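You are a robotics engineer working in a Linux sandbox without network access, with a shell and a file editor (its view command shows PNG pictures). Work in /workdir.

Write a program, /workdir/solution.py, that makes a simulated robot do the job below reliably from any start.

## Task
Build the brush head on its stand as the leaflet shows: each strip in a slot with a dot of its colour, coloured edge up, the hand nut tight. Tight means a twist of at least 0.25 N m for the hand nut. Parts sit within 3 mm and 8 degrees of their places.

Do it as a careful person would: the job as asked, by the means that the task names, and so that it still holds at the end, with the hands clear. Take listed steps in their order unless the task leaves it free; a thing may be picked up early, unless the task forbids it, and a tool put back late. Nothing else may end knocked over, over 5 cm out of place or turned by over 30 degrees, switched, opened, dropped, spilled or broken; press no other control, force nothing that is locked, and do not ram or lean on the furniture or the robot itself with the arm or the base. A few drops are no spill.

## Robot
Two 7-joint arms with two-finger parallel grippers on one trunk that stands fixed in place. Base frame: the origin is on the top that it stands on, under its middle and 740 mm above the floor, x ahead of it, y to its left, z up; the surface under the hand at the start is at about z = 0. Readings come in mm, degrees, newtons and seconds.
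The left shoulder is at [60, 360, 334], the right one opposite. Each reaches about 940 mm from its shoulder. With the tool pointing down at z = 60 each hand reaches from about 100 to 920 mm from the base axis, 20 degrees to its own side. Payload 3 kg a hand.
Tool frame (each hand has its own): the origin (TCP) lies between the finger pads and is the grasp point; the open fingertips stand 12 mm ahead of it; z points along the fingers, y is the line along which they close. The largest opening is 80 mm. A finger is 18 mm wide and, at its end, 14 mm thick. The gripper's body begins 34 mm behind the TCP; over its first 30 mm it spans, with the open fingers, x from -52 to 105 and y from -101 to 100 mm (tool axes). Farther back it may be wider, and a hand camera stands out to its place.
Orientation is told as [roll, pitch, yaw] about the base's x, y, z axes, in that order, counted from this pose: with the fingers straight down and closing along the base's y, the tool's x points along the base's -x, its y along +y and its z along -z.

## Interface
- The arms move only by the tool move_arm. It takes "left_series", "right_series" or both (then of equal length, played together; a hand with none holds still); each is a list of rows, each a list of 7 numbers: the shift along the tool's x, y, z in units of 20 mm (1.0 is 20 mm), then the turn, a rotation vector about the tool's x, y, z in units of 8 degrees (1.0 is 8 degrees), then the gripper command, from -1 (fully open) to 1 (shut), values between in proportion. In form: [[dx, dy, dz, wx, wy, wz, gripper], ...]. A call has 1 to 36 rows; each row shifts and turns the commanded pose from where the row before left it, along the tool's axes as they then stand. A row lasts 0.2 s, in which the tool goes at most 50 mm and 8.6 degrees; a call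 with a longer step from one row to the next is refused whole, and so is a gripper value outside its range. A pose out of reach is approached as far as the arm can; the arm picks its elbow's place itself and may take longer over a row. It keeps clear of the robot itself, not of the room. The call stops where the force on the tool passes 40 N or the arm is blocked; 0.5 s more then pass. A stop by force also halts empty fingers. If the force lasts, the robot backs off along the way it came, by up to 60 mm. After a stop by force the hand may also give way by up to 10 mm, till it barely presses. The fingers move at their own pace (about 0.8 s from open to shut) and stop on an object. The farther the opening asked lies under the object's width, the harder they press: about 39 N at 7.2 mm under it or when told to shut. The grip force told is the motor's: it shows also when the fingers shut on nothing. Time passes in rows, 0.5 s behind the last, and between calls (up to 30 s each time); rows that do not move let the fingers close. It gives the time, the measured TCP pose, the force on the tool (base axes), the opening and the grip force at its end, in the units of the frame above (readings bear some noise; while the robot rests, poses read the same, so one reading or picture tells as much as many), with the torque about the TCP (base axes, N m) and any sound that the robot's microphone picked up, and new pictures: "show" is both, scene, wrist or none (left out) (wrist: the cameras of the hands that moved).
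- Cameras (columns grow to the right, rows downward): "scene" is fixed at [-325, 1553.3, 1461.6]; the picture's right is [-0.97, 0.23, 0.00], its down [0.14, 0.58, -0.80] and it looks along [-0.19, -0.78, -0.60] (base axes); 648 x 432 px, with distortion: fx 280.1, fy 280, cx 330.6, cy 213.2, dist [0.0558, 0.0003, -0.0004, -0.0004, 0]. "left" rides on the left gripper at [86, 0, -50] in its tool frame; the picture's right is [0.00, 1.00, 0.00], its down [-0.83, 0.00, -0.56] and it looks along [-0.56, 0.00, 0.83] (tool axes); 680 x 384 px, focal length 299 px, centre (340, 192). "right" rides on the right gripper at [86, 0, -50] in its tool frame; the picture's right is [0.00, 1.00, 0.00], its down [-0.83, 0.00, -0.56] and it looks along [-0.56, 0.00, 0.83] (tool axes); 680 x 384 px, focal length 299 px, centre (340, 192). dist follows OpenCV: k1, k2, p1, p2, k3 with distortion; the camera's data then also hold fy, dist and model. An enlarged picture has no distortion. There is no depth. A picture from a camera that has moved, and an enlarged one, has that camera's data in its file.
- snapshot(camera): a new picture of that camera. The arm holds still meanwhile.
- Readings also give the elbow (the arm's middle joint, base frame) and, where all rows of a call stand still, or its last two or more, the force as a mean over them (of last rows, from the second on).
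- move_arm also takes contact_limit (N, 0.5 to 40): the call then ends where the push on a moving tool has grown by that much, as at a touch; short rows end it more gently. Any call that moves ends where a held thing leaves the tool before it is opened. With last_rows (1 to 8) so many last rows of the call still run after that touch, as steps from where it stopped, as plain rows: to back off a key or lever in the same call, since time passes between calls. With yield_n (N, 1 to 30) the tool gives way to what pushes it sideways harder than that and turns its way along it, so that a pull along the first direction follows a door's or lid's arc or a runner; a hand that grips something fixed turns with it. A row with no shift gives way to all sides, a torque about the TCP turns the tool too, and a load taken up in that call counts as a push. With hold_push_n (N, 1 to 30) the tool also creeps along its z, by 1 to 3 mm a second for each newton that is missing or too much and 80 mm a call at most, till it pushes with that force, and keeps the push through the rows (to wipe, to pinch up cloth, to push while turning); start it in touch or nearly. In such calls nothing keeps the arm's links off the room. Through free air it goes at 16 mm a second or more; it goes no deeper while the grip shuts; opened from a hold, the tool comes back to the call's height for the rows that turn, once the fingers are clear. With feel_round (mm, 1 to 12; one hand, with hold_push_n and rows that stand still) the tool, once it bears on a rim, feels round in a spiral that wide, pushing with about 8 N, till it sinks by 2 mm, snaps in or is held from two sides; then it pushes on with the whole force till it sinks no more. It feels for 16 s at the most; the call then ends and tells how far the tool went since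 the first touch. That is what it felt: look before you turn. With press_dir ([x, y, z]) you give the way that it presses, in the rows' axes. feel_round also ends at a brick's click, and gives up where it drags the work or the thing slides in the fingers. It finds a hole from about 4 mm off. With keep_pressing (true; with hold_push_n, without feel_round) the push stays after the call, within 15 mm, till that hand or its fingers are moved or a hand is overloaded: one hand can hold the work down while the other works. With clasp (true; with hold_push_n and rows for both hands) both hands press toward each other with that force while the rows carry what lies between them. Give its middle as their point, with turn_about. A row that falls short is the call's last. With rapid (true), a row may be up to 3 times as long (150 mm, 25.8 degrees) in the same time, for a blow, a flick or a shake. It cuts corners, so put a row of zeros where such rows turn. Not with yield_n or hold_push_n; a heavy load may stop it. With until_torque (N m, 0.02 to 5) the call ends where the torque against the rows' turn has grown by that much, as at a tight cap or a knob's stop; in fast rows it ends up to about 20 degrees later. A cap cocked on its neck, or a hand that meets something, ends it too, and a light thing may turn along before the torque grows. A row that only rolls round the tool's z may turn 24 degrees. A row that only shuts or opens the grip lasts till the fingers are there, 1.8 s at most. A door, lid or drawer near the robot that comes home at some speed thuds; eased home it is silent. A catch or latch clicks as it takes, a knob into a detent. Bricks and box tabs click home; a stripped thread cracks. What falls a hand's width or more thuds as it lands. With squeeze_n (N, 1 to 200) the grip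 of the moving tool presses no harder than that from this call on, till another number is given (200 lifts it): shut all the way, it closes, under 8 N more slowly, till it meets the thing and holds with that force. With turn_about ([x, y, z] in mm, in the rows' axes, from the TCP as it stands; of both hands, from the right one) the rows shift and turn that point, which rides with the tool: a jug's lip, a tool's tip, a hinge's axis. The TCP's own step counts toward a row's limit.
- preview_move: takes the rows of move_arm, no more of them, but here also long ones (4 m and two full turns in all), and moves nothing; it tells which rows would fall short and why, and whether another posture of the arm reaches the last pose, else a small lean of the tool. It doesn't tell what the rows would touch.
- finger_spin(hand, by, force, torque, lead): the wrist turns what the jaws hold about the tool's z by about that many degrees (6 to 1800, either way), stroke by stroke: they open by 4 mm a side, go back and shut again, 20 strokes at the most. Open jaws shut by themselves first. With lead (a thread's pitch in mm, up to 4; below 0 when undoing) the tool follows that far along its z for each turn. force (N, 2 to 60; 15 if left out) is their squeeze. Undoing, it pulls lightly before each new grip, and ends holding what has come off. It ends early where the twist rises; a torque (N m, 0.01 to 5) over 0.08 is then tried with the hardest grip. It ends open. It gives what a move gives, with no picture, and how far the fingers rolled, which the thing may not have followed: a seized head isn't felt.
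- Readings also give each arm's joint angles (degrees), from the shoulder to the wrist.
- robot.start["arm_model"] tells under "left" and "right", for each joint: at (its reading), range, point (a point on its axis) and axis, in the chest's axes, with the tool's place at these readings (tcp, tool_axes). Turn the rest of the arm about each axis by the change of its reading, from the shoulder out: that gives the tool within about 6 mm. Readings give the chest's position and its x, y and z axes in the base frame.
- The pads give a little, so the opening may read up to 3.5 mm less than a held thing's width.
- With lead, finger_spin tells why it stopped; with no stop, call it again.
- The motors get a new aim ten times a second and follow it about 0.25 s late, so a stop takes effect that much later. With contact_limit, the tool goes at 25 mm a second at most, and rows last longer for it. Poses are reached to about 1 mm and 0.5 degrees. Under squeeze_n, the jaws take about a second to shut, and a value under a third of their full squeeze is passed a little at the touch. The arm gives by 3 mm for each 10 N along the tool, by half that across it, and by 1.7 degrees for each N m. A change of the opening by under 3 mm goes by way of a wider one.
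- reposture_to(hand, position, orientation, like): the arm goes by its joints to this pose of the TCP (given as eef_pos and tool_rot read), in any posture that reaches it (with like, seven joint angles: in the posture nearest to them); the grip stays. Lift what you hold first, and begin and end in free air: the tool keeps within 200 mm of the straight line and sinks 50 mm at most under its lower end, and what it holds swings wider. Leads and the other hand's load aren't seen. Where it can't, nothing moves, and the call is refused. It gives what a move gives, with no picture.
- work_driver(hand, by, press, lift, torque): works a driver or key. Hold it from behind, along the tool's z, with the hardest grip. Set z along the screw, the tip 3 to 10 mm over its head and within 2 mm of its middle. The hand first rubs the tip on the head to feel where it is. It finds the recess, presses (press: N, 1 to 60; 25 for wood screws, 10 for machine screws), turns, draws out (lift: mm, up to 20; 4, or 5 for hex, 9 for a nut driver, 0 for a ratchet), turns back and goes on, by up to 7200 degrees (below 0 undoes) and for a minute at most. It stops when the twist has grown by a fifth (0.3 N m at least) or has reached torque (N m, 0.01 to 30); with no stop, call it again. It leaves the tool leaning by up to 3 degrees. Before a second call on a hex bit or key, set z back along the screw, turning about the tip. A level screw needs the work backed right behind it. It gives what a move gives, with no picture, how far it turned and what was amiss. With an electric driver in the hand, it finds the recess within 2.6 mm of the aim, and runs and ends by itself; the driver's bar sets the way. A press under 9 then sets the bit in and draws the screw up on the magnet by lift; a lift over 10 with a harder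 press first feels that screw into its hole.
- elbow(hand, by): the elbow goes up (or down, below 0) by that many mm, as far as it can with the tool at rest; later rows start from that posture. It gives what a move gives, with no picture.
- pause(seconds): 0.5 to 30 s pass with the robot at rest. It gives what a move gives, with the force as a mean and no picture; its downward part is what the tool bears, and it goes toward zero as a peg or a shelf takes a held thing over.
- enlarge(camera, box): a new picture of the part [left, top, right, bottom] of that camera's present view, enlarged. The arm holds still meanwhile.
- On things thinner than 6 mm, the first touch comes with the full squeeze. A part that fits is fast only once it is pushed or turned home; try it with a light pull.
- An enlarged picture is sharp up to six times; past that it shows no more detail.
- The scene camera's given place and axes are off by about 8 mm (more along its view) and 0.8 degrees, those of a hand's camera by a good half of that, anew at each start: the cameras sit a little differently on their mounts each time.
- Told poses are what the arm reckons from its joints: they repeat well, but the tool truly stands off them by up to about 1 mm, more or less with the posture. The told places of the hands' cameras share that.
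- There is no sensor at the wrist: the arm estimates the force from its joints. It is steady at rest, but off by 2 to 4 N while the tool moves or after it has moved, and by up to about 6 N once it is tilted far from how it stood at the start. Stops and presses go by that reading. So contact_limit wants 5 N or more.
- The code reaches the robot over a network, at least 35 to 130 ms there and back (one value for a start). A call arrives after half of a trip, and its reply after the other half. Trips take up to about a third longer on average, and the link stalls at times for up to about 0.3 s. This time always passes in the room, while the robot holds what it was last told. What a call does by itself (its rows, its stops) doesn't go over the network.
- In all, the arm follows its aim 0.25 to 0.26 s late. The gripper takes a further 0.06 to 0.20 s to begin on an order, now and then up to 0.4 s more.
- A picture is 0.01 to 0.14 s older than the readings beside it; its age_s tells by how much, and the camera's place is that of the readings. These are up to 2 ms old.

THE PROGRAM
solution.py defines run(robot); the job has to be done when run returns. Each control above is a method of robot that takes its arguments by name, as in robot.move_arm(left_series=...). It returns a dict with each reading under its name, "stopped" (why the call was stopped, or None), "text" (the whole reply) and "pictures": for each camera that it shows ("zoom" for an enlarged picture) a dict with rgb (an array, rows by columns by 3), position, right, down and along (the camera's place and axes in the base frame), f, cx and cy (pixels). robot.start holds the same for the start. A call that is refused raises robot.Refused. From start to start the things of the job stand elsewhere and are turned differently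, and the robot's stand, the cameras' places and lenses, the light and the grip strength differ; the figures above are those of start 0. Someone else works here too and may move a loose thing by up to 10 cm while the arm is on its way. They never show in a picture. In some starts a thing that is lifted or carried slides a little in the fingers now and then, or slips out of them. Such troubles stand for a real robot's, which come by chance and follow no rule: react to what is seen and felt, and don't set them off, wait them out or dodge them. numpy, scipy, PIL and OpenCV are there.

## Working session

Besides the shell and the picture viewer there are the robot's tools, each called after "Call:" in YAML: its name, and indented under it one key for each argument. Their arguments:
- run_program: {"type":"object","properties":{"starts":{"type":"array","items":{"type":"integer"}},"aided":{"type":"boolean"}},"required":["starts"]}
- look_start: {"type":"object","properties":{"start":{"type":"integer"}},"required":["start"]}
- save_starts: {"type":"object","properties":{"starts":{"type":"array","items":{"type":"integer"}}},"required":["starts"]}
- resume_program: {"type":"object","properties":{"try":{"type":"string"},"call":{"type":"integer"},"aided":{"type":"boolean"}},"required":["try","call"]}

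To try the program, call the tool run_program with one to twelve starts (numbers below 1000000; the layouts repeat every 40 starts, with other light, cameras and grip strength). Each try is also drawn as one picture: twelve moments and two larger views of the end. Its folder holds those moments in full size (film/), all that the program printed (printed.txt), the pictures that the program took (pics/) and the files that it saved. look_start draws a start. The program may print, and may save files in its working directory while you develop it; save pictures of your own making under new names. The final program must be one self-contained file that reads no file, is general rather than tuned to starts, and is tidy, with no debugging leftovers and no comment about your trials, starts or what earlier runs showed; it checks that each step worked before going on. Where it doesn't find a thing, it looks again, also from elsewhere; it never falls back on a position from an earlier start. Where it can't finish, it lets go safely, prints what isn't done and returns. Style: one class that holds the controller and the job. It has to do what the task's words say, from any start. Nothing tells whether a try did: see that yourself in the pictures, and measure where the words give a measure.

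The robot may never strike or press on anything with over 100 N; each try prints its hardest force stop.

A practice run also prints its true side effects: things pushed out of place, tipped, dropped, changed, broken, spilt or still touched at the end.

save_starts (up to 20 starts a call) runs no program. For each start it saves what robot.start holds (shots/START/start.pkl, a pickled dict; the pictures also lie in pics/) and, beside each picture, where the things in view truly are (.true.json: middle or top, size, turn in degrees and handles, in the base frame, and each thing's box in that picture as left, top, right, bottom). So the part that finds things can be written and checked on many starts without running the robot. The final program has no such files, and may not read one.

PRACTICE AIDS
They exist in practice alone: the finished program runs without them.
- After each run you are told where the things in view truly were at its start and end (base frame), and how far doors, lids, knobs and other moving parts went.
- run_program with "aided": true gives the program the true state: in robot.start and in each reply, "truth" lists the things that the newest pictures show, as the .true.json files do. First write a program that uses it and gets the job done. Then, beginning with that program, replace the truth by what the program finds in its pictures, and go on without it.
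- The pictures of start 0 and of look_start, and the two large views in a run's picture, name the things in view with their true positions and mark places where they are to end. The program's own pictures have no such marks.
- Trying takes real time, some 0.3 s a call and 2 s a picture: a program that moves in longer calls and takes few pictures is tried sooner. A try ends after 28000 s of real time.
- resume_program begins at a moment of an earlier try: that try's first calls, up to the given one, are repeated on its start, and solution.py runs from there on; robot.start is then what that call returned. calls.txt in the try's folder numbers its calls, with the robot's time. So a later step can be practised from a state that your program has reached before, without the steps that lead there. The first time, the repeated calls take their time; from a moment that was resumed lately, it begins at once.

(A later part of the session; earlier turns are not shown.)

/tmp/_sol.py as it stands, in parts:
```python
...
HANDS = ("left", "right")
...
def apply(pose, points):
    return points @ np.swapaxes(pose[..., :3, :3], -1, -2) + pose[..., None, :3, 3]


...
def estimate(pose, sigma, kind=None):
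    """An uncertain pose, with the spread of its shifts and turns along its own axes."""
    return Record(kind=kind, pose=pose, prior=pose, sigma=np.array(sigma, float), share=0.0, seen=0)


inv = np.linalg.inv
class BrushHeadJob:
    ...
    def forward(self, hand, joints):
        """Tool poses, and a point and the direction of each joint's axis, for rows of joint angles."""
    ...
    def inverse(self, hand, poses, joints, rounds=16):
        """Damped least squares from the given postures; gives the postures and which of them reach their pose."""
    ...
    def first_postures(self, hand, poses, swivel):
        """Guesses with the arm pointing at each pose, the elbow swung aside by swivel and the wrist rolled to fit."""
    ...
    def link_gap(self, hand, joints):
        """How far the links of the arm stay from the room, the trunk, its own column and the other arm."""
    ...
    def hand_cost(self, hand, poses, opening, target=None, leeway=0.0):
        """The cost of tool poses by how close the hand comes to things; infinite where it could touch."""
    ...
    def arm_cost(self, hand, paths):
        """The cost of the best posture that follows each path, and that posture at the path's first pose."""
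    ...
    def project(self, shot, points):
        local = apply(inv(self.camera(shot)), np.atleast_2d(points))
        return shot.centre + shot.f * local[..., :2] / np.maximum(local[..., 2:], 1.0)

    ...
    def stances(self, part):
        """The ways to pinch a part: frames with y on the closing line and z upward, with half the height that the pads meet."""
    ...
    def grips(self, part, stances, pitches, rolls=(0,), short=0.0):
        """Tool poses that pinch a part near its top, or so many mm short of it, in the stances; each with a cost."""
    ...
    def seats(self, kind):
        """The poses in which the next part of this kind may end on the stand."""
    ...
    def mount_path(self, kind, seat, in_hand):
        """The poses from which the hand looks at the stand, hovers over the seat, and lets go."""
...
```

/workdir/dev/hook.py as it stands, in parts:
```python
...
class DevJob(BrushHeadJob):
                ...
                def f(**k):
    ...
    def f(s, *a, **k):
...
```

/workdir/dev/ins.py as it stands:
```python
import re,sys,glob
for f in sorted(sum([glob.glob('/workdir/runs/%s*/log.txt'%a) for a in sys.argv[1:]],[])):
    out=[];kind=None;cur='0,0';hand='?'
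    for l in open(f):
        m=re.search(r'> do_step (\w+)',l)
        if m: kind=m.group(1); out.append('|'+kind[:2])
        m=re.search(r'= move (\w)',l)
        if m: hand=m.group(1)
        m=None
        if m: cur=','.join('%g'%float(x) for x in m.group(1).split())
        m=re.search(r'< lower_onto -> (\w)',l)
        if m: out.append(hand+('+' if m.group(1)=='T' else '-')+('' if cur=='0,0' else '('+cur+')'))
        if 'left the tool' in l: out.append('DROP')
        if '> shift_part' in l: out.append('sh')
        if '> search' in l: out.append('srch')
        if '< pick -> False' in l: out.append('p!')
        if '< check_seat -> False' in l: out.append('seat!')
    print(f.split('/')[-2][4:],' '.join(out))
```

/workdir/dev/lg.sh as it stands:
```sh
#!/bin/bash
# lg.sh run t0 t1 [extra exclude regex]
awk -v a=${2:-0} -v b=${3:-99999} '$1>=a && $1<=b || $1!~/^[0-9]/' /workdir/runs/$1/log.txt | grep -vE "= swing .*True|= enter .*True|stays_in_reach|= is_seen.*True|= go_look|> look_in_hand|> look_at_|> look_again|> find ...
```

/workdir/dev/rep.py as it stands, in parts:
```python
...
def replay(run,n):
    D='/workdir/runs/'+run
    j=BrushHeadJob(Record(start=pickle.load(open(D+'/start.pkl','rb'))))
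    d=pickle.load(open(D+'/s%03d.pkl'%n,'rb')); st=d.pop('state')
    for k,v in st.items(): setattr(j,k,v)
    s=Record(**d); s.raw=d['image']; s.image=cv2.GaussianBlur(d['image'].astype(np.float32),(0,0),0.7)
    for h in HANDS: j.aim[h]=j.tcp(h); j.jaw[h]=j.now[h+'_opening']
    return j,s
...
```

```bash
cd /workdir && W=200 dev/lg.sh 020_start1 263 386 "plan_mount" | head -70; FIT="|xxxx" W=200 dev/lg.sh 020_start1 461 535 "plan_mount" | grep -vE "fit .*s0\.[0-5]" | tail -50
```

```text
 263.8 193 > check_seat right hub [364.9 94.7 91.1] True
 263.8 194 < find_on_stand -> <hub [365.1 94.9 91.8] t0 y180 s0.96/210>
 263.8 194 < check_seat -> True
 263.8 194 < leave_on_stand -> True
 263.8 194 < mount_held -> True
 263.8 194 < do_step -> None
 263.8 194 > do_step red
 263.8 194 = plan_fetch <red [317.4 254.9 36.9] t1 y-90 s0.80/817> -> [4: <way right c12 [317.7 252.9 54.6] lean1 yaw-90>]
 263.8 194 > pick <red [317.4 254.9 36.9] t1 y-90 s0.80/817> <way right c12 [317.7 252.9 54.6] lean1 yaw-90>
 273.2 200 < look_again -> True
 277.1 202 = move right [318.2 252.9 54.9] 4 -> True ([318.2, 252.8, 54.7], [2.3, -0.3, 1.3])
 280.3 205 = move right [318.2 252.9 90.9] 5 -> True ([317.9, 252.7, 91.1], [0.3, -2.8, 0.0])
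 280.3 207 ! move_arm None ['heard: thud'] [318.8, 252.5, 214.7] [1.0, 1.1, 1.1] 8.9
 281.8 208 ! move_arm stopped in row 1 (right hand): the held thing left the tool; the commanded pose is now the measured one [] [318.4, 253.0, 214.8] [0.7, 0.7, 1.3] 0.0
 283.9 209 = holds -> False (67.7, 20.0)
 283.9 209 < pick -> False
 283.9 209 > search red 4 [318.3 255.1 197.2] 1
 296.7 216 = is_seen <shot 47> <red [506.5 13.8 24.7] t180 y0 s0.17/54> -> False
 296.7 216 < examine -> None
 301.3 219 = is_seen <shot 48> <red [505 295.6 40.6] t45 y-101 s0.58/84> -> False
 301.3 219 < examine -> None
 301.3 220 = is_seen <shot 49> <red [517.6 211.8 26.1] t165 y-71 s0.59/84> -> False
 301.3 220 < examine -> None
 316.8 228 = is_seen <shot 51> <red [505.2 296 40.7] t45 y-102 s0.60/84> -> False
 316.8 228 < examine -> None
 332.5 236 = is_seen <shot 53> <red [437.3 141.6 36.8] t180 y0 s0.11/54> -> False
 332.5 236 < examine -> None
 340.1 240 = is_seen <shot 54> <red [567.4 -23.4 29.4] t127 y-106 s0.55/84> -> False
 340.1 240 < examine -> None
 344.0 243 = is_seen <shot 55> <red [421.5 84.4 54.9] t180 y-12 s0.05/54> -> False
 344.0 243 < examine -> None
 344.0 243 < search -> False
 344.0 243 = plan_fetch <red [362.2 254.8 37.1] t1 y-90 s0.83/954> -> [4: <way right c14 [362 252.8 54.8] lean1 yaw-90>]
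 344.0 243 > pick <red [362.2 254.8 37.1] t1 y-90 s0.83/954> <way right c14 [362 252.8 54.8] lean1 yaw-90>
 354.9 249 < look_again -> True
 358.7 251 = move right [361.8 252.6 54.9] 4 -> True ([362.3, 252.6, 55.6], [1.8, -1.3, 0.6])
 362.1 254 = move right [361.8 252.6 90.9] 5 -> True ([361.4, 252.2, 90.8], [-0.1, -2.2, -1.9])
 364.3 256 < pick -> True
 364.3 256 > mount_held
 364.3 257 < look_in_hand -> True [-1.5 -0.2 -18.5 0.1 -0.5 -0 ]
 371.1 262 < look_at_hub -> True
 371.1 263 < look_in_hand -> True [-1.1 -0.2 -18.2 0.1 -0.3 -0.1]
 371.1 263 > lower_onto [365.4 142.6 91.5]
 376.8 266 = move right [365.2 143.8 151.3] 1.80 -> True ([365.4, 144.0, 151.5], [0.8, -2.1, 1.4])
 379.8 267 = move right [365.2 143.8 109.7] 3.50 -> True ([365.5, 143.9, 109.7], [1.5, -1.7, 1.5])
 379.8 267 < lower_onto -> True
 379.8 267 > leave_on_stand <red [361.8 254.6 37.1] t0 y-90 s0.83/954> <way right c6 [365 143.4 109.3] lean0 yaw90> [365.4 141.9 91.5]
 385.3 271 > check_seat right red [365.4 141.9 91.5] True
 385.3 272 < find_on_stand -> <red [365.3 141.2 91.2] t1 y90 s1.00/42>
 385.3 272 < check_seat -> True
 385.3 272 < leave_on_stand -> True
 385.3 272 < mount_held -> True
 385.3 272 < do_step -> None
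 385.3 272 > do_step red
 385.3 272 > search red 3 [365.8 142.7 91.5] 1
 486.3 362 fit [77] <red [360.2 131.7 94.3] t27 y92 s1.00/40> d [12 0.5 -2.3 2.7 -16.9 0.9] err [-4.8 -9.3 4.3] t1
 486.3 362 fit [77] <red [365 125.1 92.3] t33 y93 s0.66/49> d [9 0.1 -6.7 -0.9 -9 -1.4] err [-0 -15.9 2.3] t1
 486.3 362 fit [77] <red [364.6 121.8 94.8] t10 y91 s0.63/47> d [-2 0.4 5 1.7 10.1 2.4] err [-0.4 -19.2 4.8] t1
 486.3 362 fit [77] <red [366.4 116.3 95.6] t7 y90 s0.64/42> d [-10 -0.3 0.8 -1.9 26.9 0.9] err [1.4 -24.7 5.6] t1
 486.3 362 < look_again -> True
 486.3 362 < pick -> False
 486.3 362 = plan_fetch <red [360.2 131.7 94.3] t27 y92 s0.75/58> -> [4: <way right c16 [363.7 140.8 109.3] lean27 yaw92>]
 486.3 362 > pick <red [360.2 131.7 94.3] t27 y92 s0.75/58> <way right c16 [363.7 140.8 109.3] lean27 yaw92>
 492.7 370 fit [78] <red [360.7 133.8 93.1] t21 y93 s0.88/51> d [2.4 -0.6 -0.1 -0.2 -7.6 2.4] err [-4.3 -7.2 3.1] t1
 492.7 370 < look_again -> True
 492.7 370 < pick -> False
 492.7 370 = plan_fetch <red [360.7 133.8 93.1] t21 y93 s0.75/58> -> [4: <way right c14 [364.2 140.8 109.2] lean21 yaw93>]
 492.7 370 > pick <red [360.7 133.8 93.1] t21 y93 s0.75/58> <way right c14 [364.2 140.8 109.2] lean21 yaw93>
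 497.6 378 fit [79] <red [364.1 136.7 92.6] t10 y91 s0.96/52> d [2.8 -3.5 1.1 -8.7 -7.4 -0.3] err [-0.9 -4.3 2.6] t1
 497.6 378 < look_again -> True
 497.6 378 < pick -> False
 497.6 378 = plan_fetch <red [364.1 136.7 92.6] t10 y91 s0.75/58> -> [4: <way right c10 [365.1 141.6 109.7] lean10 yaw91>]
 497.6 378 > pick <red [364.1 136.7 92.6] t10 y91 s0.75/58> <way right c10 [365.1 141.6 109.7] lean10 yaw91>
 502.6 386 fit [80] <red [365.7 141.3 91.3] t1 y90 s0.95/56> d [4.7 -1.7 -0.4 -3.7 -8.1 -1.3] err [0.7 0.3 1.3] t1
 502.6 386 < look_again -> True
 502.6 386 < pick -> False
 502.6 386 = plan_fetch <red [365.7 141.3 91.3] t1 y90 s0.75/58> -> [4: <way right c12 [365.6 143.7 109 ] lean1 yaw90>]
 502.6 386 > pick <red [365.7 141.3 91.3] t1 y90 s0.75/58> <way right c12 [365.6 143.7 109 ] lean1 yaw90>
 507.2 394 fit [81] <red [365.4 142.4 90.4] t1 y90 s1.00/43> d [1 0.3 -0.9 1.1 -0.6 -0 ] err [0.4 1.4 0.4] t1
 507.2 394 < look_again -> True
 511.1 396 = move right [365.6 144.6 108.2] 4 -> True ([365.6, 144.8, 107.6], [1.4, 1.7, 0.6])
 514.5 399 = move right [365.6 144.6 144.2] 5 -> True ([365.5, 144.6, 144.4], [0.3, 0.8, -2.9])
 515.9 401 < pick -> True
 515.9 401 > mount_held
 515.9 402 fit [82] <red [364.7 141.7 197.7] t1 y90 s0.88/72> d [0.1 -0.1 0.1 -0.1 0.1 -0.1] err [-0.3 0.7 0.7] t1
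 515.9 402 < look_in_hand -> True [-2.2 -0.1 -17.1 -0.1 0.2 -0.1]
 520.6 407 fit [83] <hub [365.5 95 91.8] t0 y-180 s0.97/208> d [-0.4 -0.2 0.4 -0.1 -0.2 0.1] err [0.5 -0 0.8] t0
 520.6 407 < look_at_hub -> True
 520.6 408 fit [84] <red [348.2 95 212.7] t0 y-180 s0.93/72> d [0.3 -0.2 -0.5 -0 0.3 -0 ] err [-0.8 0 0.7] t0
 520.6 408 < look_in_hand -> True [-1.9 -0.3 -17.5 -0.1 0.5 -0.1]
 520.6 408 > lower_onto [318 94.9 91.7]
 526.3 411 = move right [316.3 94.6 150.9] 1.80 -> True ([316.1, 94.9, 151.8], [2.1, -0.1, -1.2])
 529.3 412 = move right [316.3 94.6 109.2] 3.50 -> True ([315.5, 94.9, 110.1], [0.8, -1.0, -1.0])
 529.3 412 < lower_onto -> True
 529.3 412 > leave_on_stand <red [365.4 142.4 90.4] t1 y90 s0.75/58> <way right c7 [316.2 94.7 108.5] lean0 yaw180> [318.7 94.9 91.7]
 534.4 416 > check_seat right red [318.7 94.9 91.7] True
 534.4 417 fit [85] <red [318.8 95.1 90.9] t1 y180 s1.00/42> d [-0 -0.2 -0.7 0.2 1.4 -0.1] err [-0.2 0.1 0.9] t1
 534.4 417 < find_on_stand -> <red [318.8 95.1 90.9] t1 y180 s1.00/42>
 534.4 417 < check_seat -> True
 534.4 417 < leave_on_stand -> True
 534.4 417 < mount_held -> True
 534.4 417 < do_step -> None
 534.4 417 > do_step blue
 534.4 417 = plan_fetch <blue [318 -66.1 36.8] t0 y-90 s0.80/884> -> [4: <way left c6 [317.9 -68.1 54.6] lean0 yaw-90>]
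 534.4 417 > pick <blue [318 -66.1 36.8] t0 y-90 s0.80/884> <way left c6 [317.9 -68.1 54.6] lean0 yaw-90>
```

```bash
cd /workdir && cat dev/rep.py; cd dev; python3 rep.py 020_start1 46n 50n 52n 47 48 51
```

```text
from lib import *
def replay(run,n):
    D='/workdir/runs/'+run
    j=BrushHeadJob(Record(start=pickle.load(open(D+'/start.pkl','rb'))))
    d=pickle.load(open(D+'/s%03d.pkl'%n,'rb')); st=d.pop('state')
    for k,v in st.items(): setattr(j,k,v)
    s=Record(**d); s.raw=d['image']; s.image=cv2.GaussianBlur(d['image'].astype(np.float32),(0,0),0.7)
    for h in HANDS: j.aim[h]=j.tcp(h); j.jaw[h]=j.now[h+'_opening']
    return j,s
def fits(run,n):
    return [Record(kind=k,pose=p,share=sh) for ns,k,p,sh in pickle.load(open('/workdir/runs/'+run+'/fits.pkl','rb')) if n in ns]
def view(items,out='/workdir/pics/m1.png',cols=2,k=1,scale=1.0,gain=1.2):
    ims=[]
    for it in items:
        run,n=it[:2]; j,s=replay(run,n); F=fits(run,n); mode=it[2] if len(it)>2 else 'b'
        F=[] if mode=='n' or not F else [max(F,key=lambda f:f.share)] if mode=='b' else F[-1:]
        if F: j.loose=[p for p in j.loose if p.kind!=F[0].kind or np.linalg.norm(p.pose[:3,3]-F[0].pose[:3,3])>10]; j.built=[p for p in j.built if p.kind!=F[0].kind or np.linalg.norm(p.pose[:3,3]-F[0].pose[:3,3])>10]
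        if F and j.held is not None and j.held.kind==F[0].kind: j.held=None
        im=overlay(j,s,F,k,gain); cv2.putText(im,'%s %d'%(run[4:],n),(5,20),0,0.6,(0,255,255),2); ims.append(im)
    sheet(ims,cols,out,scale)
if __name__=='__main__':
    items=[];run=None
    for a in sys.argv[1:]:
        if '_' in a: run=a
        elif a[-1] in 'nl': items.append((run,int(a[:-1]),a[-1]))
        else: items.append((run,int(a)))
    view(items,cols=2 if len(items)<=6 else 3,scale=1 if len(items)<=6 else 0.7)
```

View /workdir/pics/m1.png

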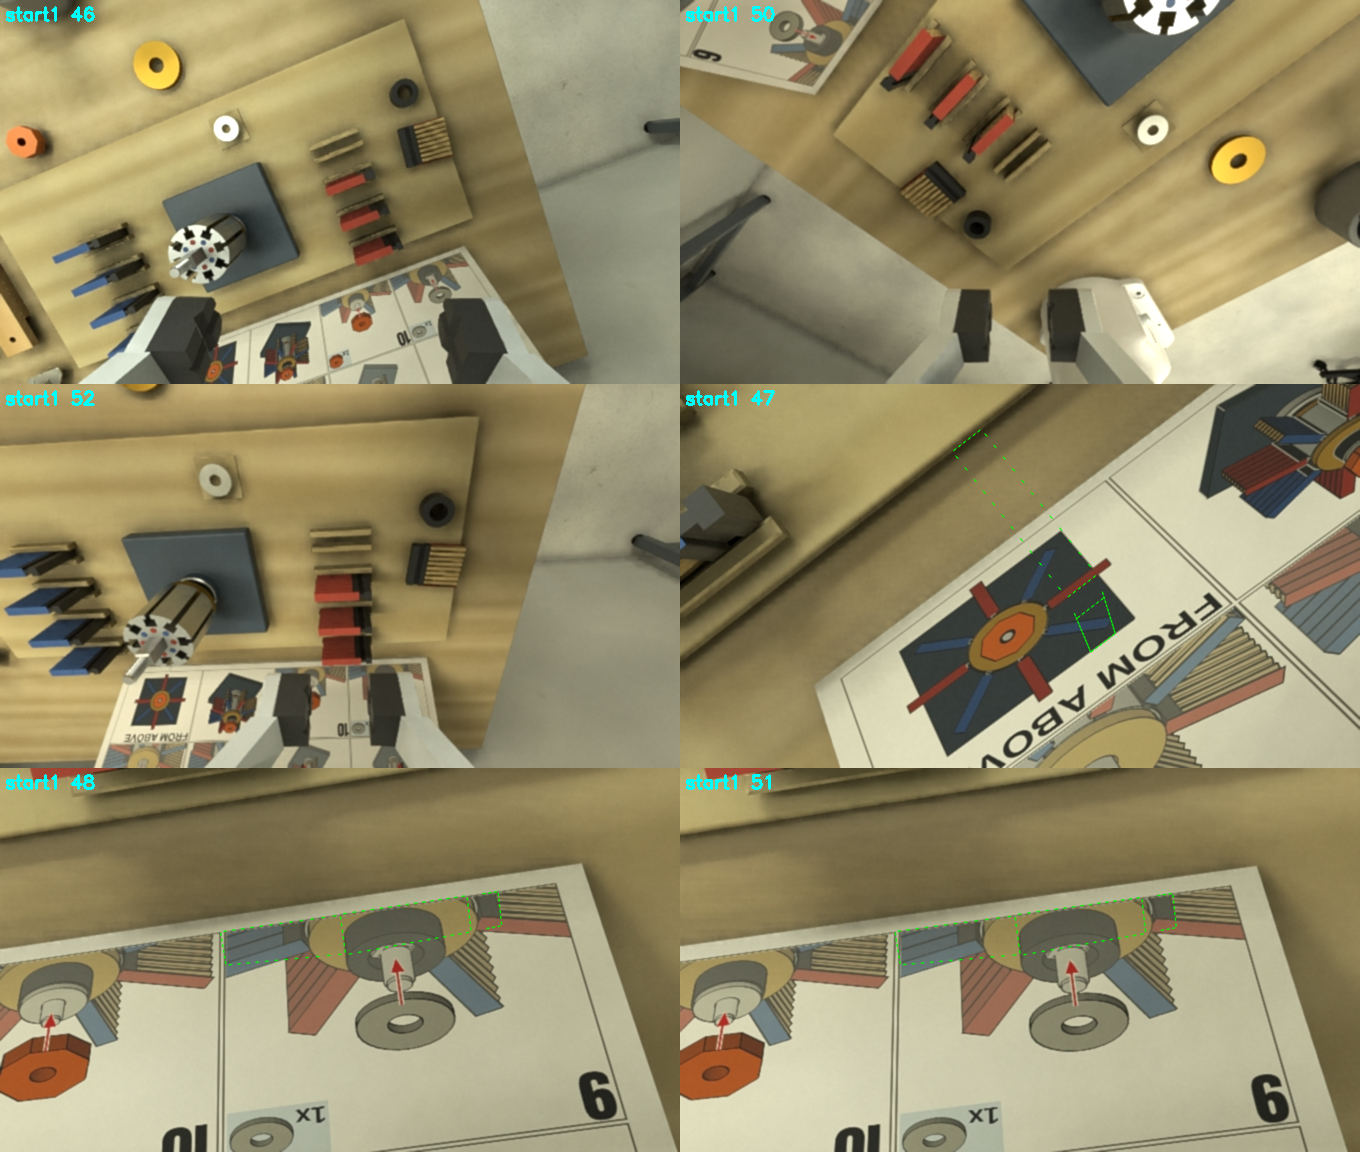

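```bash
cd /workdir/dev; for r in 23 38 39; do echo == $r; grep -nE "> do_step|  ! |holds.*False" ../runs/020_start$r/log.txt | grep -v "changed by as much" | cut -c1-150 | tail -8; done; python3 - <<'E'
from rep import *
ims=[]
for n,c in ((46,(355,357,17)),(50,(355,357,17)),(52,(355,357,17)),(52,(400,255,37)),(46,(400,255,37)),(50,(400,255,37)),(52,(380,-65,37)),(46,(380,-65,37))):
    j,s=replay('020_start1',n); u,v=j.project(s,np.array(c,float))[0].astype(int)
    im=cv2.copyMakeBorder(s.raw,60,60,60,60,0)[v:v+120,u:u+120]
    ims.append(cv2.resize(im,None,fx=3,fy=3,interpolation=cv2.INTER_CUBIC)[...,::-1])
cv2.imwrite('/workdir/pics/m1.png',np.vstack([np.hstack(ims[:4]),np.hstack(ims[4:])]))
E
```

```text
== 23
1677:1155.2  911        ! move_arm stopped in row 6 (left hand): the held thing left the tool; the commanded pose is now the measured one [] [338.3, 1
1679:1158.9  912     = holds -> False (69.4, 64.5) (0.0s)
1680:1158.9  912     = holds -> False (69.4, 64.5) (0.0s)
1681:1158.9  912     = holds -> False (69.4, 64.5) (0.0s)
1682:1158.9  912     = holds -> False (69.4, 64.5) (0.0s)
1683:1158.9  912     = holds -> False (69.4, 64.5) (0.0s)
1684:1158.9  912     = holds -> False (69.4, 64.5) (0.0s)
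1797:1218.7  959   = holds -> False (71.3, 62.6) (0.0s)
== 38
714: 540.9  414  > do_step blue
757: 572.3  443  > do_step blue
813: 614.3  480  > do_step blue
833: 629.6  495        ! reposture_to stopped (left hand): the held thing left the tool; the commanded pose is now the measured one ['heard: thud'] [4
836: 638.1  501    = holds -> False (20.0, 16.6) (0.0s)
837: 638.1  501    = holds -> False (20.0, 16.6) (0.0s)
838: 638.1  501    = holds -> False (20.0, 16.6) (0.0s)
1154: 732.9  563   = holds -> False (20.0, 16.6) (0.0s)
== 39
180: 111.0   71  > do_step ring
228: 154.4  101  > do_step flange
322: 230.2  156  > do_step hub
362: 268.7  186  > do_step red
402: 304.8  215  > do_step red
442: 342.2  244  > do_step red
482: 378.2  273  > do_step red
1486: 961.1  673   = holds -> False (65.0, 80.0) (0.0s)
```

View /workdir/pics/m1.png

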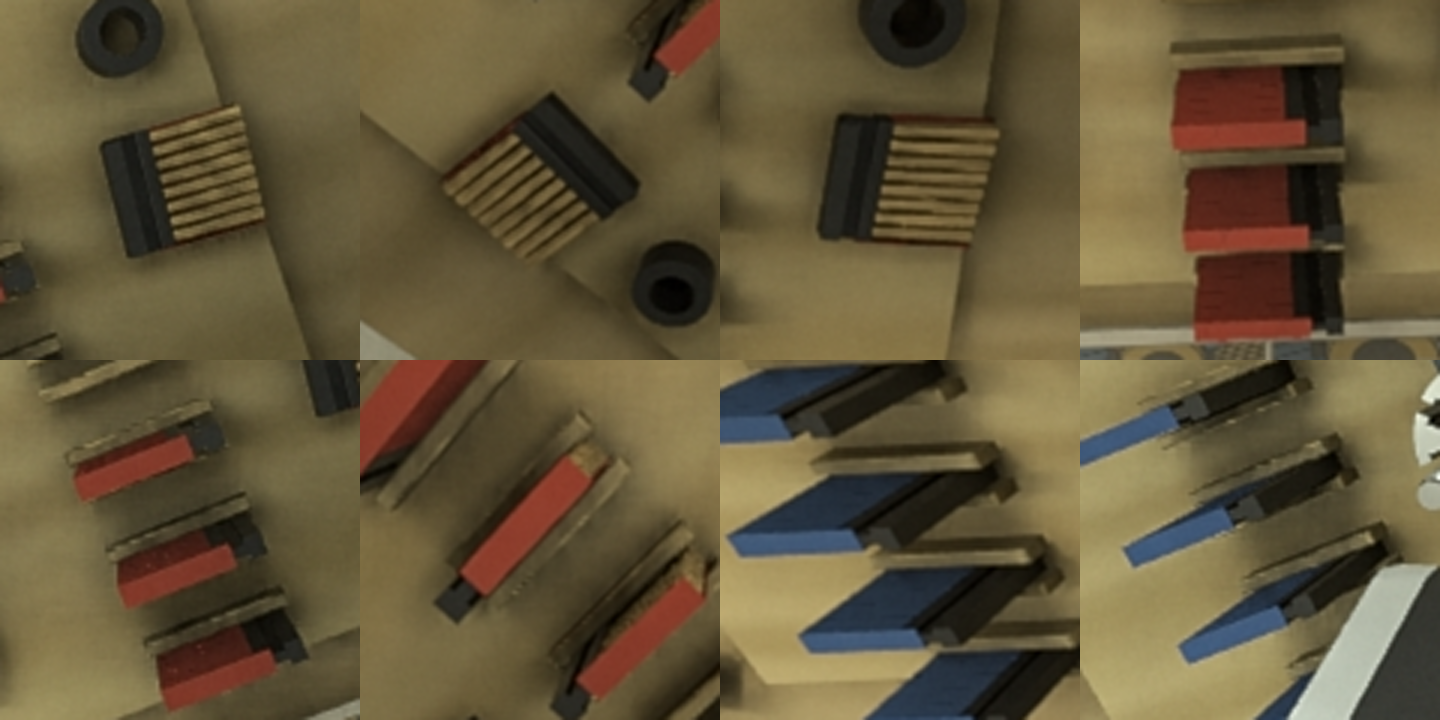

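```bash
cd /workdir; python3 dev/ins.py 020_start23 020_start38 020_start39;  W=180 dev/lg.sh 020_start39 378 560 "plan_mount|is_seen|< examine -> None" | head -70
```

```text
start23 sh p! sh p! sh |ri r+ |fl sh l- l- l- l- l- l- l- l- l- r- r- r+ |hu l+ |re l+ |re l+ |re l+ |re r+ |bl r+ |bl l+ |bl l+ |bl sh sh sh DROP p! srch sh sh p! sh sh sh sh p! sh sh sh sh DROP srch sh sh p! sh p!
start38 |ri l+ |fl sh l+ |hu r+ |re r+ |re l+ |re l+ |re r+ |bl l+ |bl l+ |bl l- l+ |bl DROP srch sh srch sh srch sh srch sh srch sh srch sh srch sh srch sh srch sh srch sh srch sh srch sh srch sh srch sh srch sh
start39 |ri l+ |fl sh l+ |hu l+ |re l+ |re l+ |re l+ |re sh sh sh sh sh sh sh sh sh sh sh sh sh sh sh sh
 378.2 272 > check_seat left red [365.1 447.4 91.4] True
 378.2 273 < find_on_stand -> <red [365 447.7 91 ] t1 y-90 s1.00/44>
 378.2 273 < check_seat -> True
 378.2 273 < leave_on_stand -> True
 378.2 273 < mount_held -> True
 378.2 273 < do_step -> None
 378.2 273 > do_step red
 378.2 273 = plan_fetch <red [450.4 654.7 36.7] t1 y-90 s0.84/1007> -> ()
 378.2 273 > shift_part <red [450.4 654.7 36.7] t1 y-90 s0.84/1007>
 378.2 273 = plan_shift <red [450.4 654.7 36.7] t1 y-90 s0.84/1007> -> [4: <way left c0 [450.1 654.8 54.5] lean1 yaw0>]
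 378.2 273 > pick <red [450.4 654.7 36.7] t1 y-90 s0.84/1007> <way left c0 [450.1 654.8 54.5] lean1 yaw0>
 389.2 279 < look_again -> True
 393.1 281 = move left [450.3 654.3 54.8] 4 -> True ([450.4, 654.1, 54.8], [-0.6, -0.5, -0.7])
 397.1 284 = move left [450.3 654.3 90.8] 5 -> True ([449.8, 654.1, 91.5], [-2.2, 0.7, -2.5])
 398.6 286 < pick -> True
 398.6 287 < look_in_hand -> True [0.3 -0 -17.5 -0.3 -0.2 -90.1]
 398.6 287 > set_down
 406.1 292 < look_in_hand -> True [0.5 -0.4 -17.1 0.5 -0.7 -90.6]
 408.6 293 = move left [165 674.7 58.7] 10 -> True ([165.0, 674.7, 59.1], [0.7, 0.1, -0.2])
 410.8 294 = move left [165 674.7 42.7] 2 -> True ([165.1, 674.2, 42.7], [-1.6, 0.7, 0.7])
 415.0 298 < examine -> <red [163.9 673.6 24.6] t0 y150 s0.94/101>
 415.0 298 < set_down -> None
 415.0 298 < shift_part -> None
 415.0 298 = plan_fetch <red [163.9 673.6 24.6] t0 y150 s0.94/101> -> ()
 415.0 298 > shift_part <red [163.9 673.6 24.6] t0 y150 s0.94/101>
 415.0 298 = plan_shift <red [163.9 673.6 24.6] t0 y150 s0.94/101> -> [4: <way left c5 [162.1 674.7 42.4] lean0 yaw-30>]
 415.0 298 > pick <red [163.9 673.6 24.6] t0 y150 s0.94/101> <way left c5 [162.1 674.7 42.4] lean0 yaw-30>
 428.8 304 < look_again -> True
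 432.7 306 = move left [163.2 675.2 43 ] 4 -> True ([163.0, 675.4, 42.7], [-1.9, 1.4, 0.2])
 436.2 309 = move left [163.2 675.2 79 ] 5 -> True ([162.9, 674.9, 79.2], [-2.0, 1.4, -1.0])
 437.7 311 < pick -> True
 437.7 312 < look_in_hand -> True [3.3 0.2 -17 -4.5 -0.1 179.9]
 437.7 312 > set_down
 443.7 317 < look_in_hand -> True [3.8 0.1 -17 -4.7 -0 179.9]
 446.0 318 = move left [163.8 672.2 58.2] 10 -> True ([163.6, 672.7, 58.1], [-2.6, 0.0, -0.4])
 446.0 319 ! move_arm stopped in row 8 (left hand): the force on the tool changed by as much as was asked; the commanded pose now lies on the row's line, as far along as the tool g
 448.4 319 = move left [163.8 672.2 42.2] 2 -> False ([163.8, 672.3, 44.4], [-1.2, 0.1, 1.5])
 452.4 323 < examine -> <red [164.5 674.3 24.6] t0 y-120 s0.94/60>
 452.4 323 < set_down -> None
 452.4 323 < shift_part -> None
 452.4 323 = plan_fetch <red [164.5 674.3 24.6] t0 y-120 s0.94/60> -> ()
 452.4 323 > shift_part <red [164.5 674.3 24.6] t0 y-120 s0.94/60>
 452.4 323 = plan_shift <red [164.5 674.3 24.6] t0 y-120 s0.94/60> -> [4: <way left c5 [164.5 674.2 42.3] lean0 yaw-30>]
 452.4 323 > pick <red [164.5 674.3 24.6] t0 y-120 s0.94/60> <way left c5 [164.5 674.2 42.3] lean0 yaw-30>
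 465.7 329 < look_again -> True
 469.7 331 = move left [164.8 674 42.7] 4 -> True ([165.2, 674.3, 42.8], [-1.5, 0.7, 1.9])
 473.7 334 = move left [164.8 674 78.7] 5 -> True ([164.9, 673.9, 78.8], [-2.7, -1.2, -1.5])
 475.2 336 < pick -> True
 475.2 337 < look_in_hand -> True [-0.6 -0.1 -17.4 0.5 -0.5 -90.2]
 475.2 337 > set_down
 481.3 342 < look_in_hand -> True [0 0.3 -17.6 0.7 -0.4 -90.1]
 483.8 343 = move left [165.1 675.2 58.5] 10 -> True ([165.6, 674.8, 58.7], [-0.4, 0.3, 0.4])
 483.8 344 ! move_arm stopped in row 8 (left hand): the force on the tool changed by as much as was asked; the commanded pose now lies on the row's line, as far along as the tool g
 486.4 344 = move left [165.1 675.2 42.5] 2 -> False ([165.4, 675.1, 42.6], [-2.1, 0.7, 3.2])
 490.6 348 < examine -> <red [164.7 674.6 24.7] t0 y-30 s0.88/101>
 490.6 348 < set_down -> None
 490.6 348 < shift_part -> None
 490.6 348 = plan_fetch <red [164.7 674.6 24.7] t0 y-30 s0.88/101> -> ()
 490.6 348 > shift_part <red [164.7 674.6 24.7] t0 y-30 s0.88/101>
 490.6 348 = plan_shift <red [164.7 674.6 24.7] t0 y-30 s0.88/101> -> [4: <way left c5 [164.7 674.6 42.5] lean0 yaw60>]
 490.6 348 > pick <red [164.7 674.6 24.7] t0 y-30 s0.88/101> <way left c5 [164.7 674.6 42.5] lean0 yaw60>
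 502.9 354 < look_again -> True
 506.9 356 = move left [164.9 674.8 42.5] 4 -> True ([165.4, 675.3, 42.6], [-0.6, 0.5, 1.9])
 510.8 359 = move left [164.9 674.8 78.5] 5 -> True ([164.8, 674.9, 78.8], [-2.0, -1.0, -1.8])
 512.3 361 < pick -> True
 512.3 362 < look_in_hand -> True [-0.6 0.6 -17.2 0.6 -0.3 -90.1]
 512.3 362 > set_down
 516.8 367 < look_in_hand -> True [-0.3 0.3 -17.2 0.4 -0.1 -90.3]
 519.3 368 = move left [165.5 675.2 58.3] 10 -> True ([165.5, 675.1, 58.3], [-0.6, 0.6, 0.0])
 519.3 369 ! move_arm stopped in row 8 (left hand): the force on the tool changed by as much as was asked; the commanded pose now lies on the row's line, as far along as the tool g
```

```bash
cd /workdir/dev; grep -n "shot" ../runs/020_start39/log.txt | head -0; awk '$1>=370 && $1<=392' ../runs/020_start39/log.txt | grep "fit \[" | cut -c1-80; cat > t_m.py <<'E'
from rep import *
j,s=replay(sys.argv[1],int(sys.argv[2])); kind=sys.argv[3]; j.held=None
print([np.round(x[:3,3]) for x in j.seats(kind)], j.builders, j.leaflet[:3,3])
for spin in (0,180):
  for pitch in (0,12,-12,20,-20,32,-32):
    part=estimate(np.eye(4),np.ones(6),kind)
    st=[(f,h) for f,h in j.stances(part) if f[2,2]>0.9 and np.cos(np.radians(spin))*f[0,0]>0.9]
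    tool=j.grips(part,st,[pitch])[0][0]; ih=inv(tool)
    out=[]
    for h in HANDS:
        paths=np.array([j.mount_path(kind,seat,ih) for seat in j.seats(kind)])
        hc=j.hand_cost(h,paths[:,-1],15); ac=j.arm_cost(h,paths)[0]
        per=[j.arm_cost(h,paths[:,k:k+1])[0] for k in range(3)]
        out.append('%s hand %s arm %s per %s'%(h[0],np.round(hc),np.round(ac),np.round(per).T.tolist()))
    print(spin,pitch,*out)
E
python3 t_m.py 020_start39 53 red
```

```text
 378.2  273       fit [58] <red [365.  447.7  91. ] t1 y-90 s1.00/44> d [-0.3 -0
 389.2  279      fit [59] <red [450.3 654.3  37.1] t0 y-90 s0.88/85> d [ 0.4 -0.
 389.2  279      fit [59] <red [450.3 654.3  37.1] t0 y-90 s0.88/85> d [ 0.  -0.
[array([364., 542.,  91.]), array([318., 495.,  91.]), array([365., 448.,  91.])] ['left'] [493.66 453.44   0.  ]
0 0 l hand [0. 0. 0.] arm [ 8. inf 14.] per [[1.0, 0.0, 8.0], [8.0, 12.0, inf], [3.0, 4.0, 14.0]] r hand [0. 0. 0.] arm [inf inf inf] per [[inf, inf, inf], [inf, inf, inf], [inf, inf, inf]]
0 12 l hand [0. 0. 0.] arm [ 1. inf 10.] per [[1.0, 1.0, 1.0], [inf, inf, inf], [6.0, 6.0, 10.0]] r hand [0. 0. 0.] arm [inf inf inf] per [[inf, inf, inf], [inf, inf, inf], [inf, inf, inf]]
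0 -12 l hand [0. 0. 0.] arm [inf inf inf] per [[5.0, 3.0, inf], [2.0, 6.0, inf], [1.0, 3.0, inf]] r hand [0. 0. 0.] arm [inf inf inf] per [[inf, inf, inf], [inf, inf, inf], [inf, inf, inf]]
0 20 l hand [0. 0. 0.] arm [ 1. inf  8.] per [[1.0, 1.0, 1.0], [inf, inf, inf], [7.0, 7.0, 8.0]] r hand [0. 0. 0.] arm [inf inf 10.] per [[inf, inf, inf], [inf, inf, inf], [7.0, 10.0, 10.0]]
0 -20 l hand [1. 2. 1.] arm [inf inf inf] per [[7.0, 5.0, inf], [1.0, 2.0, inf], [1.0, 2.0, inf]] r hand [1. 2. 1.] arm [inf inf inf] per [[inf, inf, inf], [inf, inf, inf], [inf, inf, inf]]
0 32 l hand [0. 0. 0.] arm [ 2. inf  8.] per [[1.0, 1.0, 2.0], [inf, inf, inf], [6.0, 7.0, 7.0]] r hand [0. 0. 0.] arm [inf inf  9.] per [[inf, inf, inf], [inf, inf, inf], [9.0, 7.0, 9.0]]
0 -32 l hand [ 4. inf  4.] arm [inf inf inf] per [[11.0, 6.0, inf], [0.0, 1.0, inf], [1.0, 1.0, inf]] r hand [ 4. inf  4.] arm [inf inf inf] per [[1.0, inf, inf], [inf, inf, inf], [inf, inf, inf]]
180 0 l hand [inf inf inf] arm [ 8. inf 14.] per [[3.0, 0.0, 8.0], [1.0, 9.0, inf], [1.0, 4.0, 14.0]] r hand [inf inf inf] arm [inf inf inf] per [[inf, inf, inf], [inf, inf, inf], [inf, inf, inf]]
180 12 l hand [inf inf inf] arm [inf inf inf] per [[6.0, 3.0, inf], [0.0, 2.0, inf], [1.0, 3.0, inf]] r hand [inf inf inf] arm [inf inf inf] per [[inf, inf, inf], [inf, inf, inf], [inf, inf, inf]]
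180 -12 l hand [0. 0. 0.] arm [ 1. inf 10.] per [[1.0, 1.0, 1.0], [10.0, inf, inf], [5.0, 6.0, 10.0]] r hand [0. 0. 0.] arm [inf inf inf] per [[inf, inf, inf], [inf, inf, inf], [inf, inf, inf]]
180 20 l hand [inf inf inf] arm [inf inf inf] per [[7.0, 5.0, inf], [0.0, 0.0, inf], [1.0, 2.0, inf]] r hand [inf inf inf] arm [inf inf inf] per [[7.0, inf, inf], [inf, inf, inf], [inf, inf, inf]]
180 -20 l hand [0. 0. 0.] arm [ 1. inf 17.] per [[1.0, 1.0, 1.0], [inf, inf, 15.0], [7.0, 7.0, 17.0]] r hand [0. 0. 0.] arm [inf inf inf] per [[inf, inf, inf], [inf, inf, inf], [inf, 4.0, 4.0]]
180 32 l hand [inf inf inf] arm [inf inf inf] per [[6.0, 6.0, inf], [0.0, 1.0, inf], [1.0, 1.0, inf]] r hand [inf inf inf] arm [inf inf inf] per [[9.0, inf, inf], [inf, inf, inf], [inf, inf, inf]]
180 -32 l hand [0. 0. 0.] arm [ 2. inf 18.] per [[1.0, 1.0, 2.0], [inf, inf, 17.0], [11.0, 11.0, 18.0]] r hand [0. 0. 0.] arm [inf inf  0.] per [[inf, inf, inf], [inf, inf, inf], [1.0, 0.0, 0.0]]
```

```bash
cd /workdir/dev; python3 - <<'E'
from rep import *
j,s=replay('020_start39',58); j.held=None
np.set_printoptions(precision=1,suppress=True,linewidth=200)
q=np.array([[0,0,0,90,0,90,0.]]); tool,pts,ax=j.forward('left',q); print(apply(inv(tool[0]),pts[0])); print(j.arm['left'].low,j.arm['left'].high)
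part=estimate(np.eye(4),np.ones(6),'red')
st=[(f,h) for f,h in j.stances(part) if f[2,2]>0.9 and f[0,0]>0.9]
for pitch in (0,-4,-8,-12):
  ih=inv(j.grips(part,st,[pitch])[0][0]); seat=[x for x in j.seats('red') if x[0,3]<330][0]
  P=np.array(j.mount_path('red',seat,ih))
  for sw in (0,30,-30,60,-60,90,-90):
    q,ok=j.inverse('left',P[2:],j.first_postures('left',P[2:],sw),40)
    print(pitch,sw,ok,q,j.link_gap('left',q),j.hand_cost('left',P[2:],15), j.forward('left',q)[0][0,:3,3]-P[2,:3,3])
E
```

```text
[[ 554.5    0.1  191.6]
 [ 554.5    0.1  191.6]
 [ 554.5   -0.  -124.4]
 [ 472.1    0.  -124.4]
 [  88.    -0.  -206.9]
 [  88.    -0.  -206.9]
 [  -0.     0.  -100. ]]
[-164.  -99. -164.    6. -164.  -33. -209.] [164.  99. 164. 174. 164. 179. 119.]
0 0 [False] [[ -24.7  -12.8   -3.9  173.2   -2.4   16.9 -205.6]] [13.] [0.] [22.6 12.5 14.5]
0 30 [False] [[  15.6  -18.   -57.   173.2  -42.6   22.2 -179.1]] [9.4] [0.] [1.2 1.3 0.8]
0 -30 [False] [[ -24.8  -12.8   -3.7  173.2   -2.2   16.9 -205.7]] [13.] [0.] [22.6 12.4 14.6]
0 60 [ True] [[  16.7  -18.4  -58.4  173.2  -43.8   22.6 -178.3]] [9.4] [0.] [0.3 0.3 0.2]
0 -60 [False] [[ -24.8  -12.8   -3.7  173.2   -2.2   16.9 -205.7]] [13.] [0.] [22.6 12.4 14.6]
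0 90 [ True] [[  16.7  -18.4  -58.4  173.2  -43.8   22.6 -178.3]] [9.4] [0.] [0.3 0.4 0.2]
0 -90 [False] [[ -24.9  -12.8   -3.6  173.2   -2.1   16.9 -205.8]] [13.] [0.] [22.6 12.4 14.6]
-4 0 [False] [[ -27.   -12.    -0.7  173.2   -4.8   22.1 -202.7]] [5.5] [0.] [3.8 2.  2.1]
-4 30 [ True] [[  -8.7  -12.6  -23.3  173.2  -17.8   23.  -194.1]] [5.4] [0.] [0.2 0.1 0.1]
-4 -30 [False] [[ -35.1  -12.1    9.2  173.2    1.    22.  -206.5]] [5.5] [0.] [4.1 1.9 2.3]
-4 60 [ True] [[   5.2  -14.4  -40.4  172.6  -28.    24.6 -187.2]] [5.4] [0.] [-0. -0. -0.]
-4 -60 [False] [[ -35.1  -12.1    9.2  173.2    1.    22.  -206.5]] [5.5] [0.] [4.1 1.9 2.3]
-4 90 [ True] [[  11.9  -15.9  -48.7  172.1  -33.5   25.9 -183.6]] [5.5] [0.] [-0.1 -0.   0.1]
-4 -90 [False] [[ -35.1  -12.1    9.2  173.2    1.    22.  -206.5]] [5.5] [0.] [4.1 1.9 2.3]
-8 0 [ True] [[ -29.   -11.1    2.1  171.3   -6.5   27.2 -200.4]] [1.5] [0.] [-0.  0.  0.]
-8 30 [ True] [[  -7.3  -11.7  -23.1  170.9  -17.7   28.2 -192.8]] [1.5] [0.] [-0.  0.  0.]
-8 -30 [ True] [[ -45.6  -11.8   21.6  171.3    2.7   27.1 -206.5]] [1.5] [0.] [-0. -0. -0.]
-8 60 [ True] [[   8.9  -13.7  -42.1  170.3  -27.1   29.9 -186.4]] [1.5] [0.] [ 0. -0.  0.]
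-8 -60 [ True] [[ -45.5  -11.8   21.5  171.3    2.6   27.1 -206.5]] [1.5] [0.] [ 0. -0. -0.]
-8 90 [ True] [[  17.   -15.7  -51.8  169.8  -32.8   31.4 -182.5]] [1.7] [0.] [-0.1  0.1  0.2]
-8 -90 [ True] [[ -45.5  -11.8   21.6  171.3    2.7   27.1 -206.5]] [1.5] [0.] [-0. -0. -0.]
-12 0 [ True] [[ -28.4   -9.8    2.2  168.8   -8.7   32.2 -197.9]] [-2.3] [0.] [-0.  0.  0.]
-12 30 [ True] [[  -4.9  -10.5  -23.9  168.5  -17.6   33.2 -191.7]] [-2.3] [0.] [-0.  0.  0.]
-12 -30 [ True] [[ -53.3  -11.2   30.3  168.9    2.    31.9 -205.2]] [-2.3] [0.] [-0.  0.  0.]
-12 60 [ True] [[  12.5  -12.7  -43.6  168.   -25.7   34.8 -186.2]] [-2.2] [0.] [-0.2 -0.2  0. ]
-12 -60 [ True] [[ -57.   -11.6   34.6  168.9    4.    32.  -206.5]] [-2.3] [0.] [-0. -0. -0.]
-12 90 [ True] [[  22.4  -15.2  -55.1  167.4  -31.7   36.6 -182. ]] [-2.] [0.] [-0.1  0.1  0.3]
-12 -90 [ True] [[ -57.   -11.6   34.6  168.9    4.    32.  -206.5]] [-2.3] [0.] [-0. -0. -0.]
```

```bash
cd /workdir; python3 dev/ins.py 018 020 | cut -c1-260; grep -hE "thud|left the tool" runs/018_*/log.txt runs/020_*/log.txt | sed -E 's/the commanded pose is now the measured one//; s/  +/ /g' | cut -c1-200
```

```text
start1 |ri r+ |fl p! srch r+ |hu r+ |re r- r+ |re r+ |re l+ |re l+ |bl l+ |bl l+ |bl p! l+ |bl p! sh p! p! sh p! r+ |fl l+ |ri srch srch r+ |wa r- r+ |nu l+
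start14 sh |ri l+ |fl l+ |hu DROP p! srch l+ |re DROP p! srch r+ |re r+ |re l+ |re r+ |bl l+ |bl l+ |bl p! l+ |bl l- l+ |fl r- r+ |ri r+ |wa r+ |nu p! srch p! l+
start16 |ri l+ |fl r+ |hu r+ |re r+ |re r+ |re l+ |re r+ |bl l+ |bl l+ |bl l+ |bl l- l+ |fl l+ |ri r+ |wa r+ |nu r+
start2 |ri sh r+ |fl l+ |hu r+ |re r+ |re l+ |re l+ |re r+ |bl l+ |bl l+ |bl p! l+ |bl l+ |fl l+ |ri p! srch DROP srch l+ |wa r+ |nu l+
start4 
start5 |ri l+ |fl l+ |hu sh l+ |re r+ |re l+ |re l+ |re r+ |bl l+ |bl l+ |bl p! l+ |bl l+ |fl l+ |ri r+ |wa r- r+ |nu r+
start0 |ri r+ |fl sh l+ |hu l+ |re r+ |re r+ |re l+ |re l+ |bl l+ |bl l+ |bl l+ |bl r+ |fl l+ |ri r+ |wa r- r+ |nu l+
start1 |ri r+ |fl l+ |hu r+ |re DROP p! srch r+ |re srch l+ |re l+ |re p! srch p! p! p! p! p! r+ |bl l+ |bl l+ |bl l+ |bl r+ |fl r- r+ |ri r+ |wa r- r- r- r- r- r- r- r- r- l- l- l- l- l- l- l- l- l- l- l+ |nu l- l+
start13 sh |ri l+ |fl r+ |hu l- l- l- l- l- l- l- l- l- l+ |re r+ |re r+ |re l+ |re l+ |bl l+ |bl l+ |bl l+ |bl r+ |fl l+ |ri r+ |wa r+ |nu r+
start18 |ri p! p! p! p! p! p! p! p! p! p! p! p! p! p! p! p!
start23 sh p! sh p! sh |ri r+ |fl sh l- l- l- l- l- l- l- l- l- r- r- r+ |hu l+ |re l+ |re l+ |re l+ |re r+ |bl r+ |bl l+ |bl l+ |bl sh sh sh DROP p! srch sh sh p! sh sh sh sh p! sh sh sh sh DROP srch sh sh p! sh p!
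start3 |ri p! l- l+ |fl r+ |hu l+ |re r+ |re r- r+ |re l+ |re l+ |bl l+ |bl l+ |bl l+ |bl r+ |fl r+ |ri r- r- r+ |wa r- r+ |nu r- r+
start32 |ri p! srch r+ |fl sh r+ |hu l+ |re r+ |re r+ |re l+ |re l+ |bl l+ |bl l+ |bl l+ |bl r+ |fl r+ |ri r+ |wa r+ |nu r+
start35 |ri sh p! sh p! sh p! sh p! sh p! sh p! sh p! sh p! sh p! sh p! sh p! sh p! sh p! sh p! sh p! sh p!
start38 |ri l+ |fl sh l+ |hu r+ |re r+ |re l+ |re l+ |re r+ |bl l+ |bl l+ |bl l- l+ |bl DROP srch sh srch sh srch sh srch sh srch sh srch sh srch sh srch sh srch sh srch sh srch sh srch sh srch sh srch sh srch sh
start39 |ri l+ |fl sh l+ |hu l+ |re l+ |re l+ |re l+ |re sh sh sh sh sh sh sh sh sh sh sh sh sh sh sh sh
start4 |ri l+ |fl l+ |hu r+ |re r+ |re r+ |re l+ |re l- l+ |bl l+ |bl l+ |bl l+ |bl l- l+ |fl r+ |ri r+ |wa r+ |nu l+
start9 |ri r+ |fl sh l+ |hu l+ |re r+ |re r+ |re r+ |re l+ |bl l- l- l+ |bl l+ |bl l+ |bl r+ |fl r+ |ri DROP srch sh DROP srch l+ |wa r- r- r- r- r- r- r- r+ |nu p! r+
 232.7 173 ! move_arm stopped in row 4 (left hand): the held thing left the tool; [] [446.9, 403.0, 215.1] [0.9, 0.8, -1.6] 0.0
 299.3 220 ! move_arm stopped in row 6 (right hand): the held thing left the tool; [] [318.3, 251.9, 90.5] [-0.9, -0.7, -0.6] 0.0
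 618.8 503 ! move_arm None ['heard: thud'] [252.2, -114.4, 215.7] [-1.0, 0.1, -2.6] 30.2
 620.4 505 ! reposture_to stopped (left hand): the held thing left the tool; [] [252.4, -114.5, 215.0] [-1.8, -0.1, -0.6] 0.0
 280.3 207 ! move_arm None ['heard: thud'] [318.8, 252.5, 214.7] [1.0, 1.1, 1.1] 8.9
 281.8 208 ! move_arm stopped in row 1 (right hand): the held thing left the tool; [] [318.4, 253.0, 214.8] [0.7, 0.7, 1.3] 0.0
 877.5 666 ! move_arm stopped in row 4 (right hand): the held thing left the tool; ['heard: thud'] [339.9, 150.6, 215.4] [-1.7, -1.5, 0.7] 0.0
1155.2 911 ! move_arm stopped in row 6 (left hand): the held thing left the tool; [] [338.3, 151.5, 89.8] [-2.3, 1.0, 0.7] 0.0
 629.6 495 ! reposture_to stopped (left hand): the held thing left the tool; ['heard: thud'] [403.3, 32.6, 235.8] [1.6, -2.1, 1.2] 0.0
 624.6 488 ! reposture_to stopped (left hand): the held thing left the tool; ['heard: thud'] [275.4, -75.5, 224.1] [-0.2, -1.1, -1.0] 0.0
 669.7 520 ! reposture_to stopped (left hand): the held thing left the tool; ['heard: thud'] [149.0, -99.9, 214.5] [-0.8, 1.6, 0.2] 0.0
```

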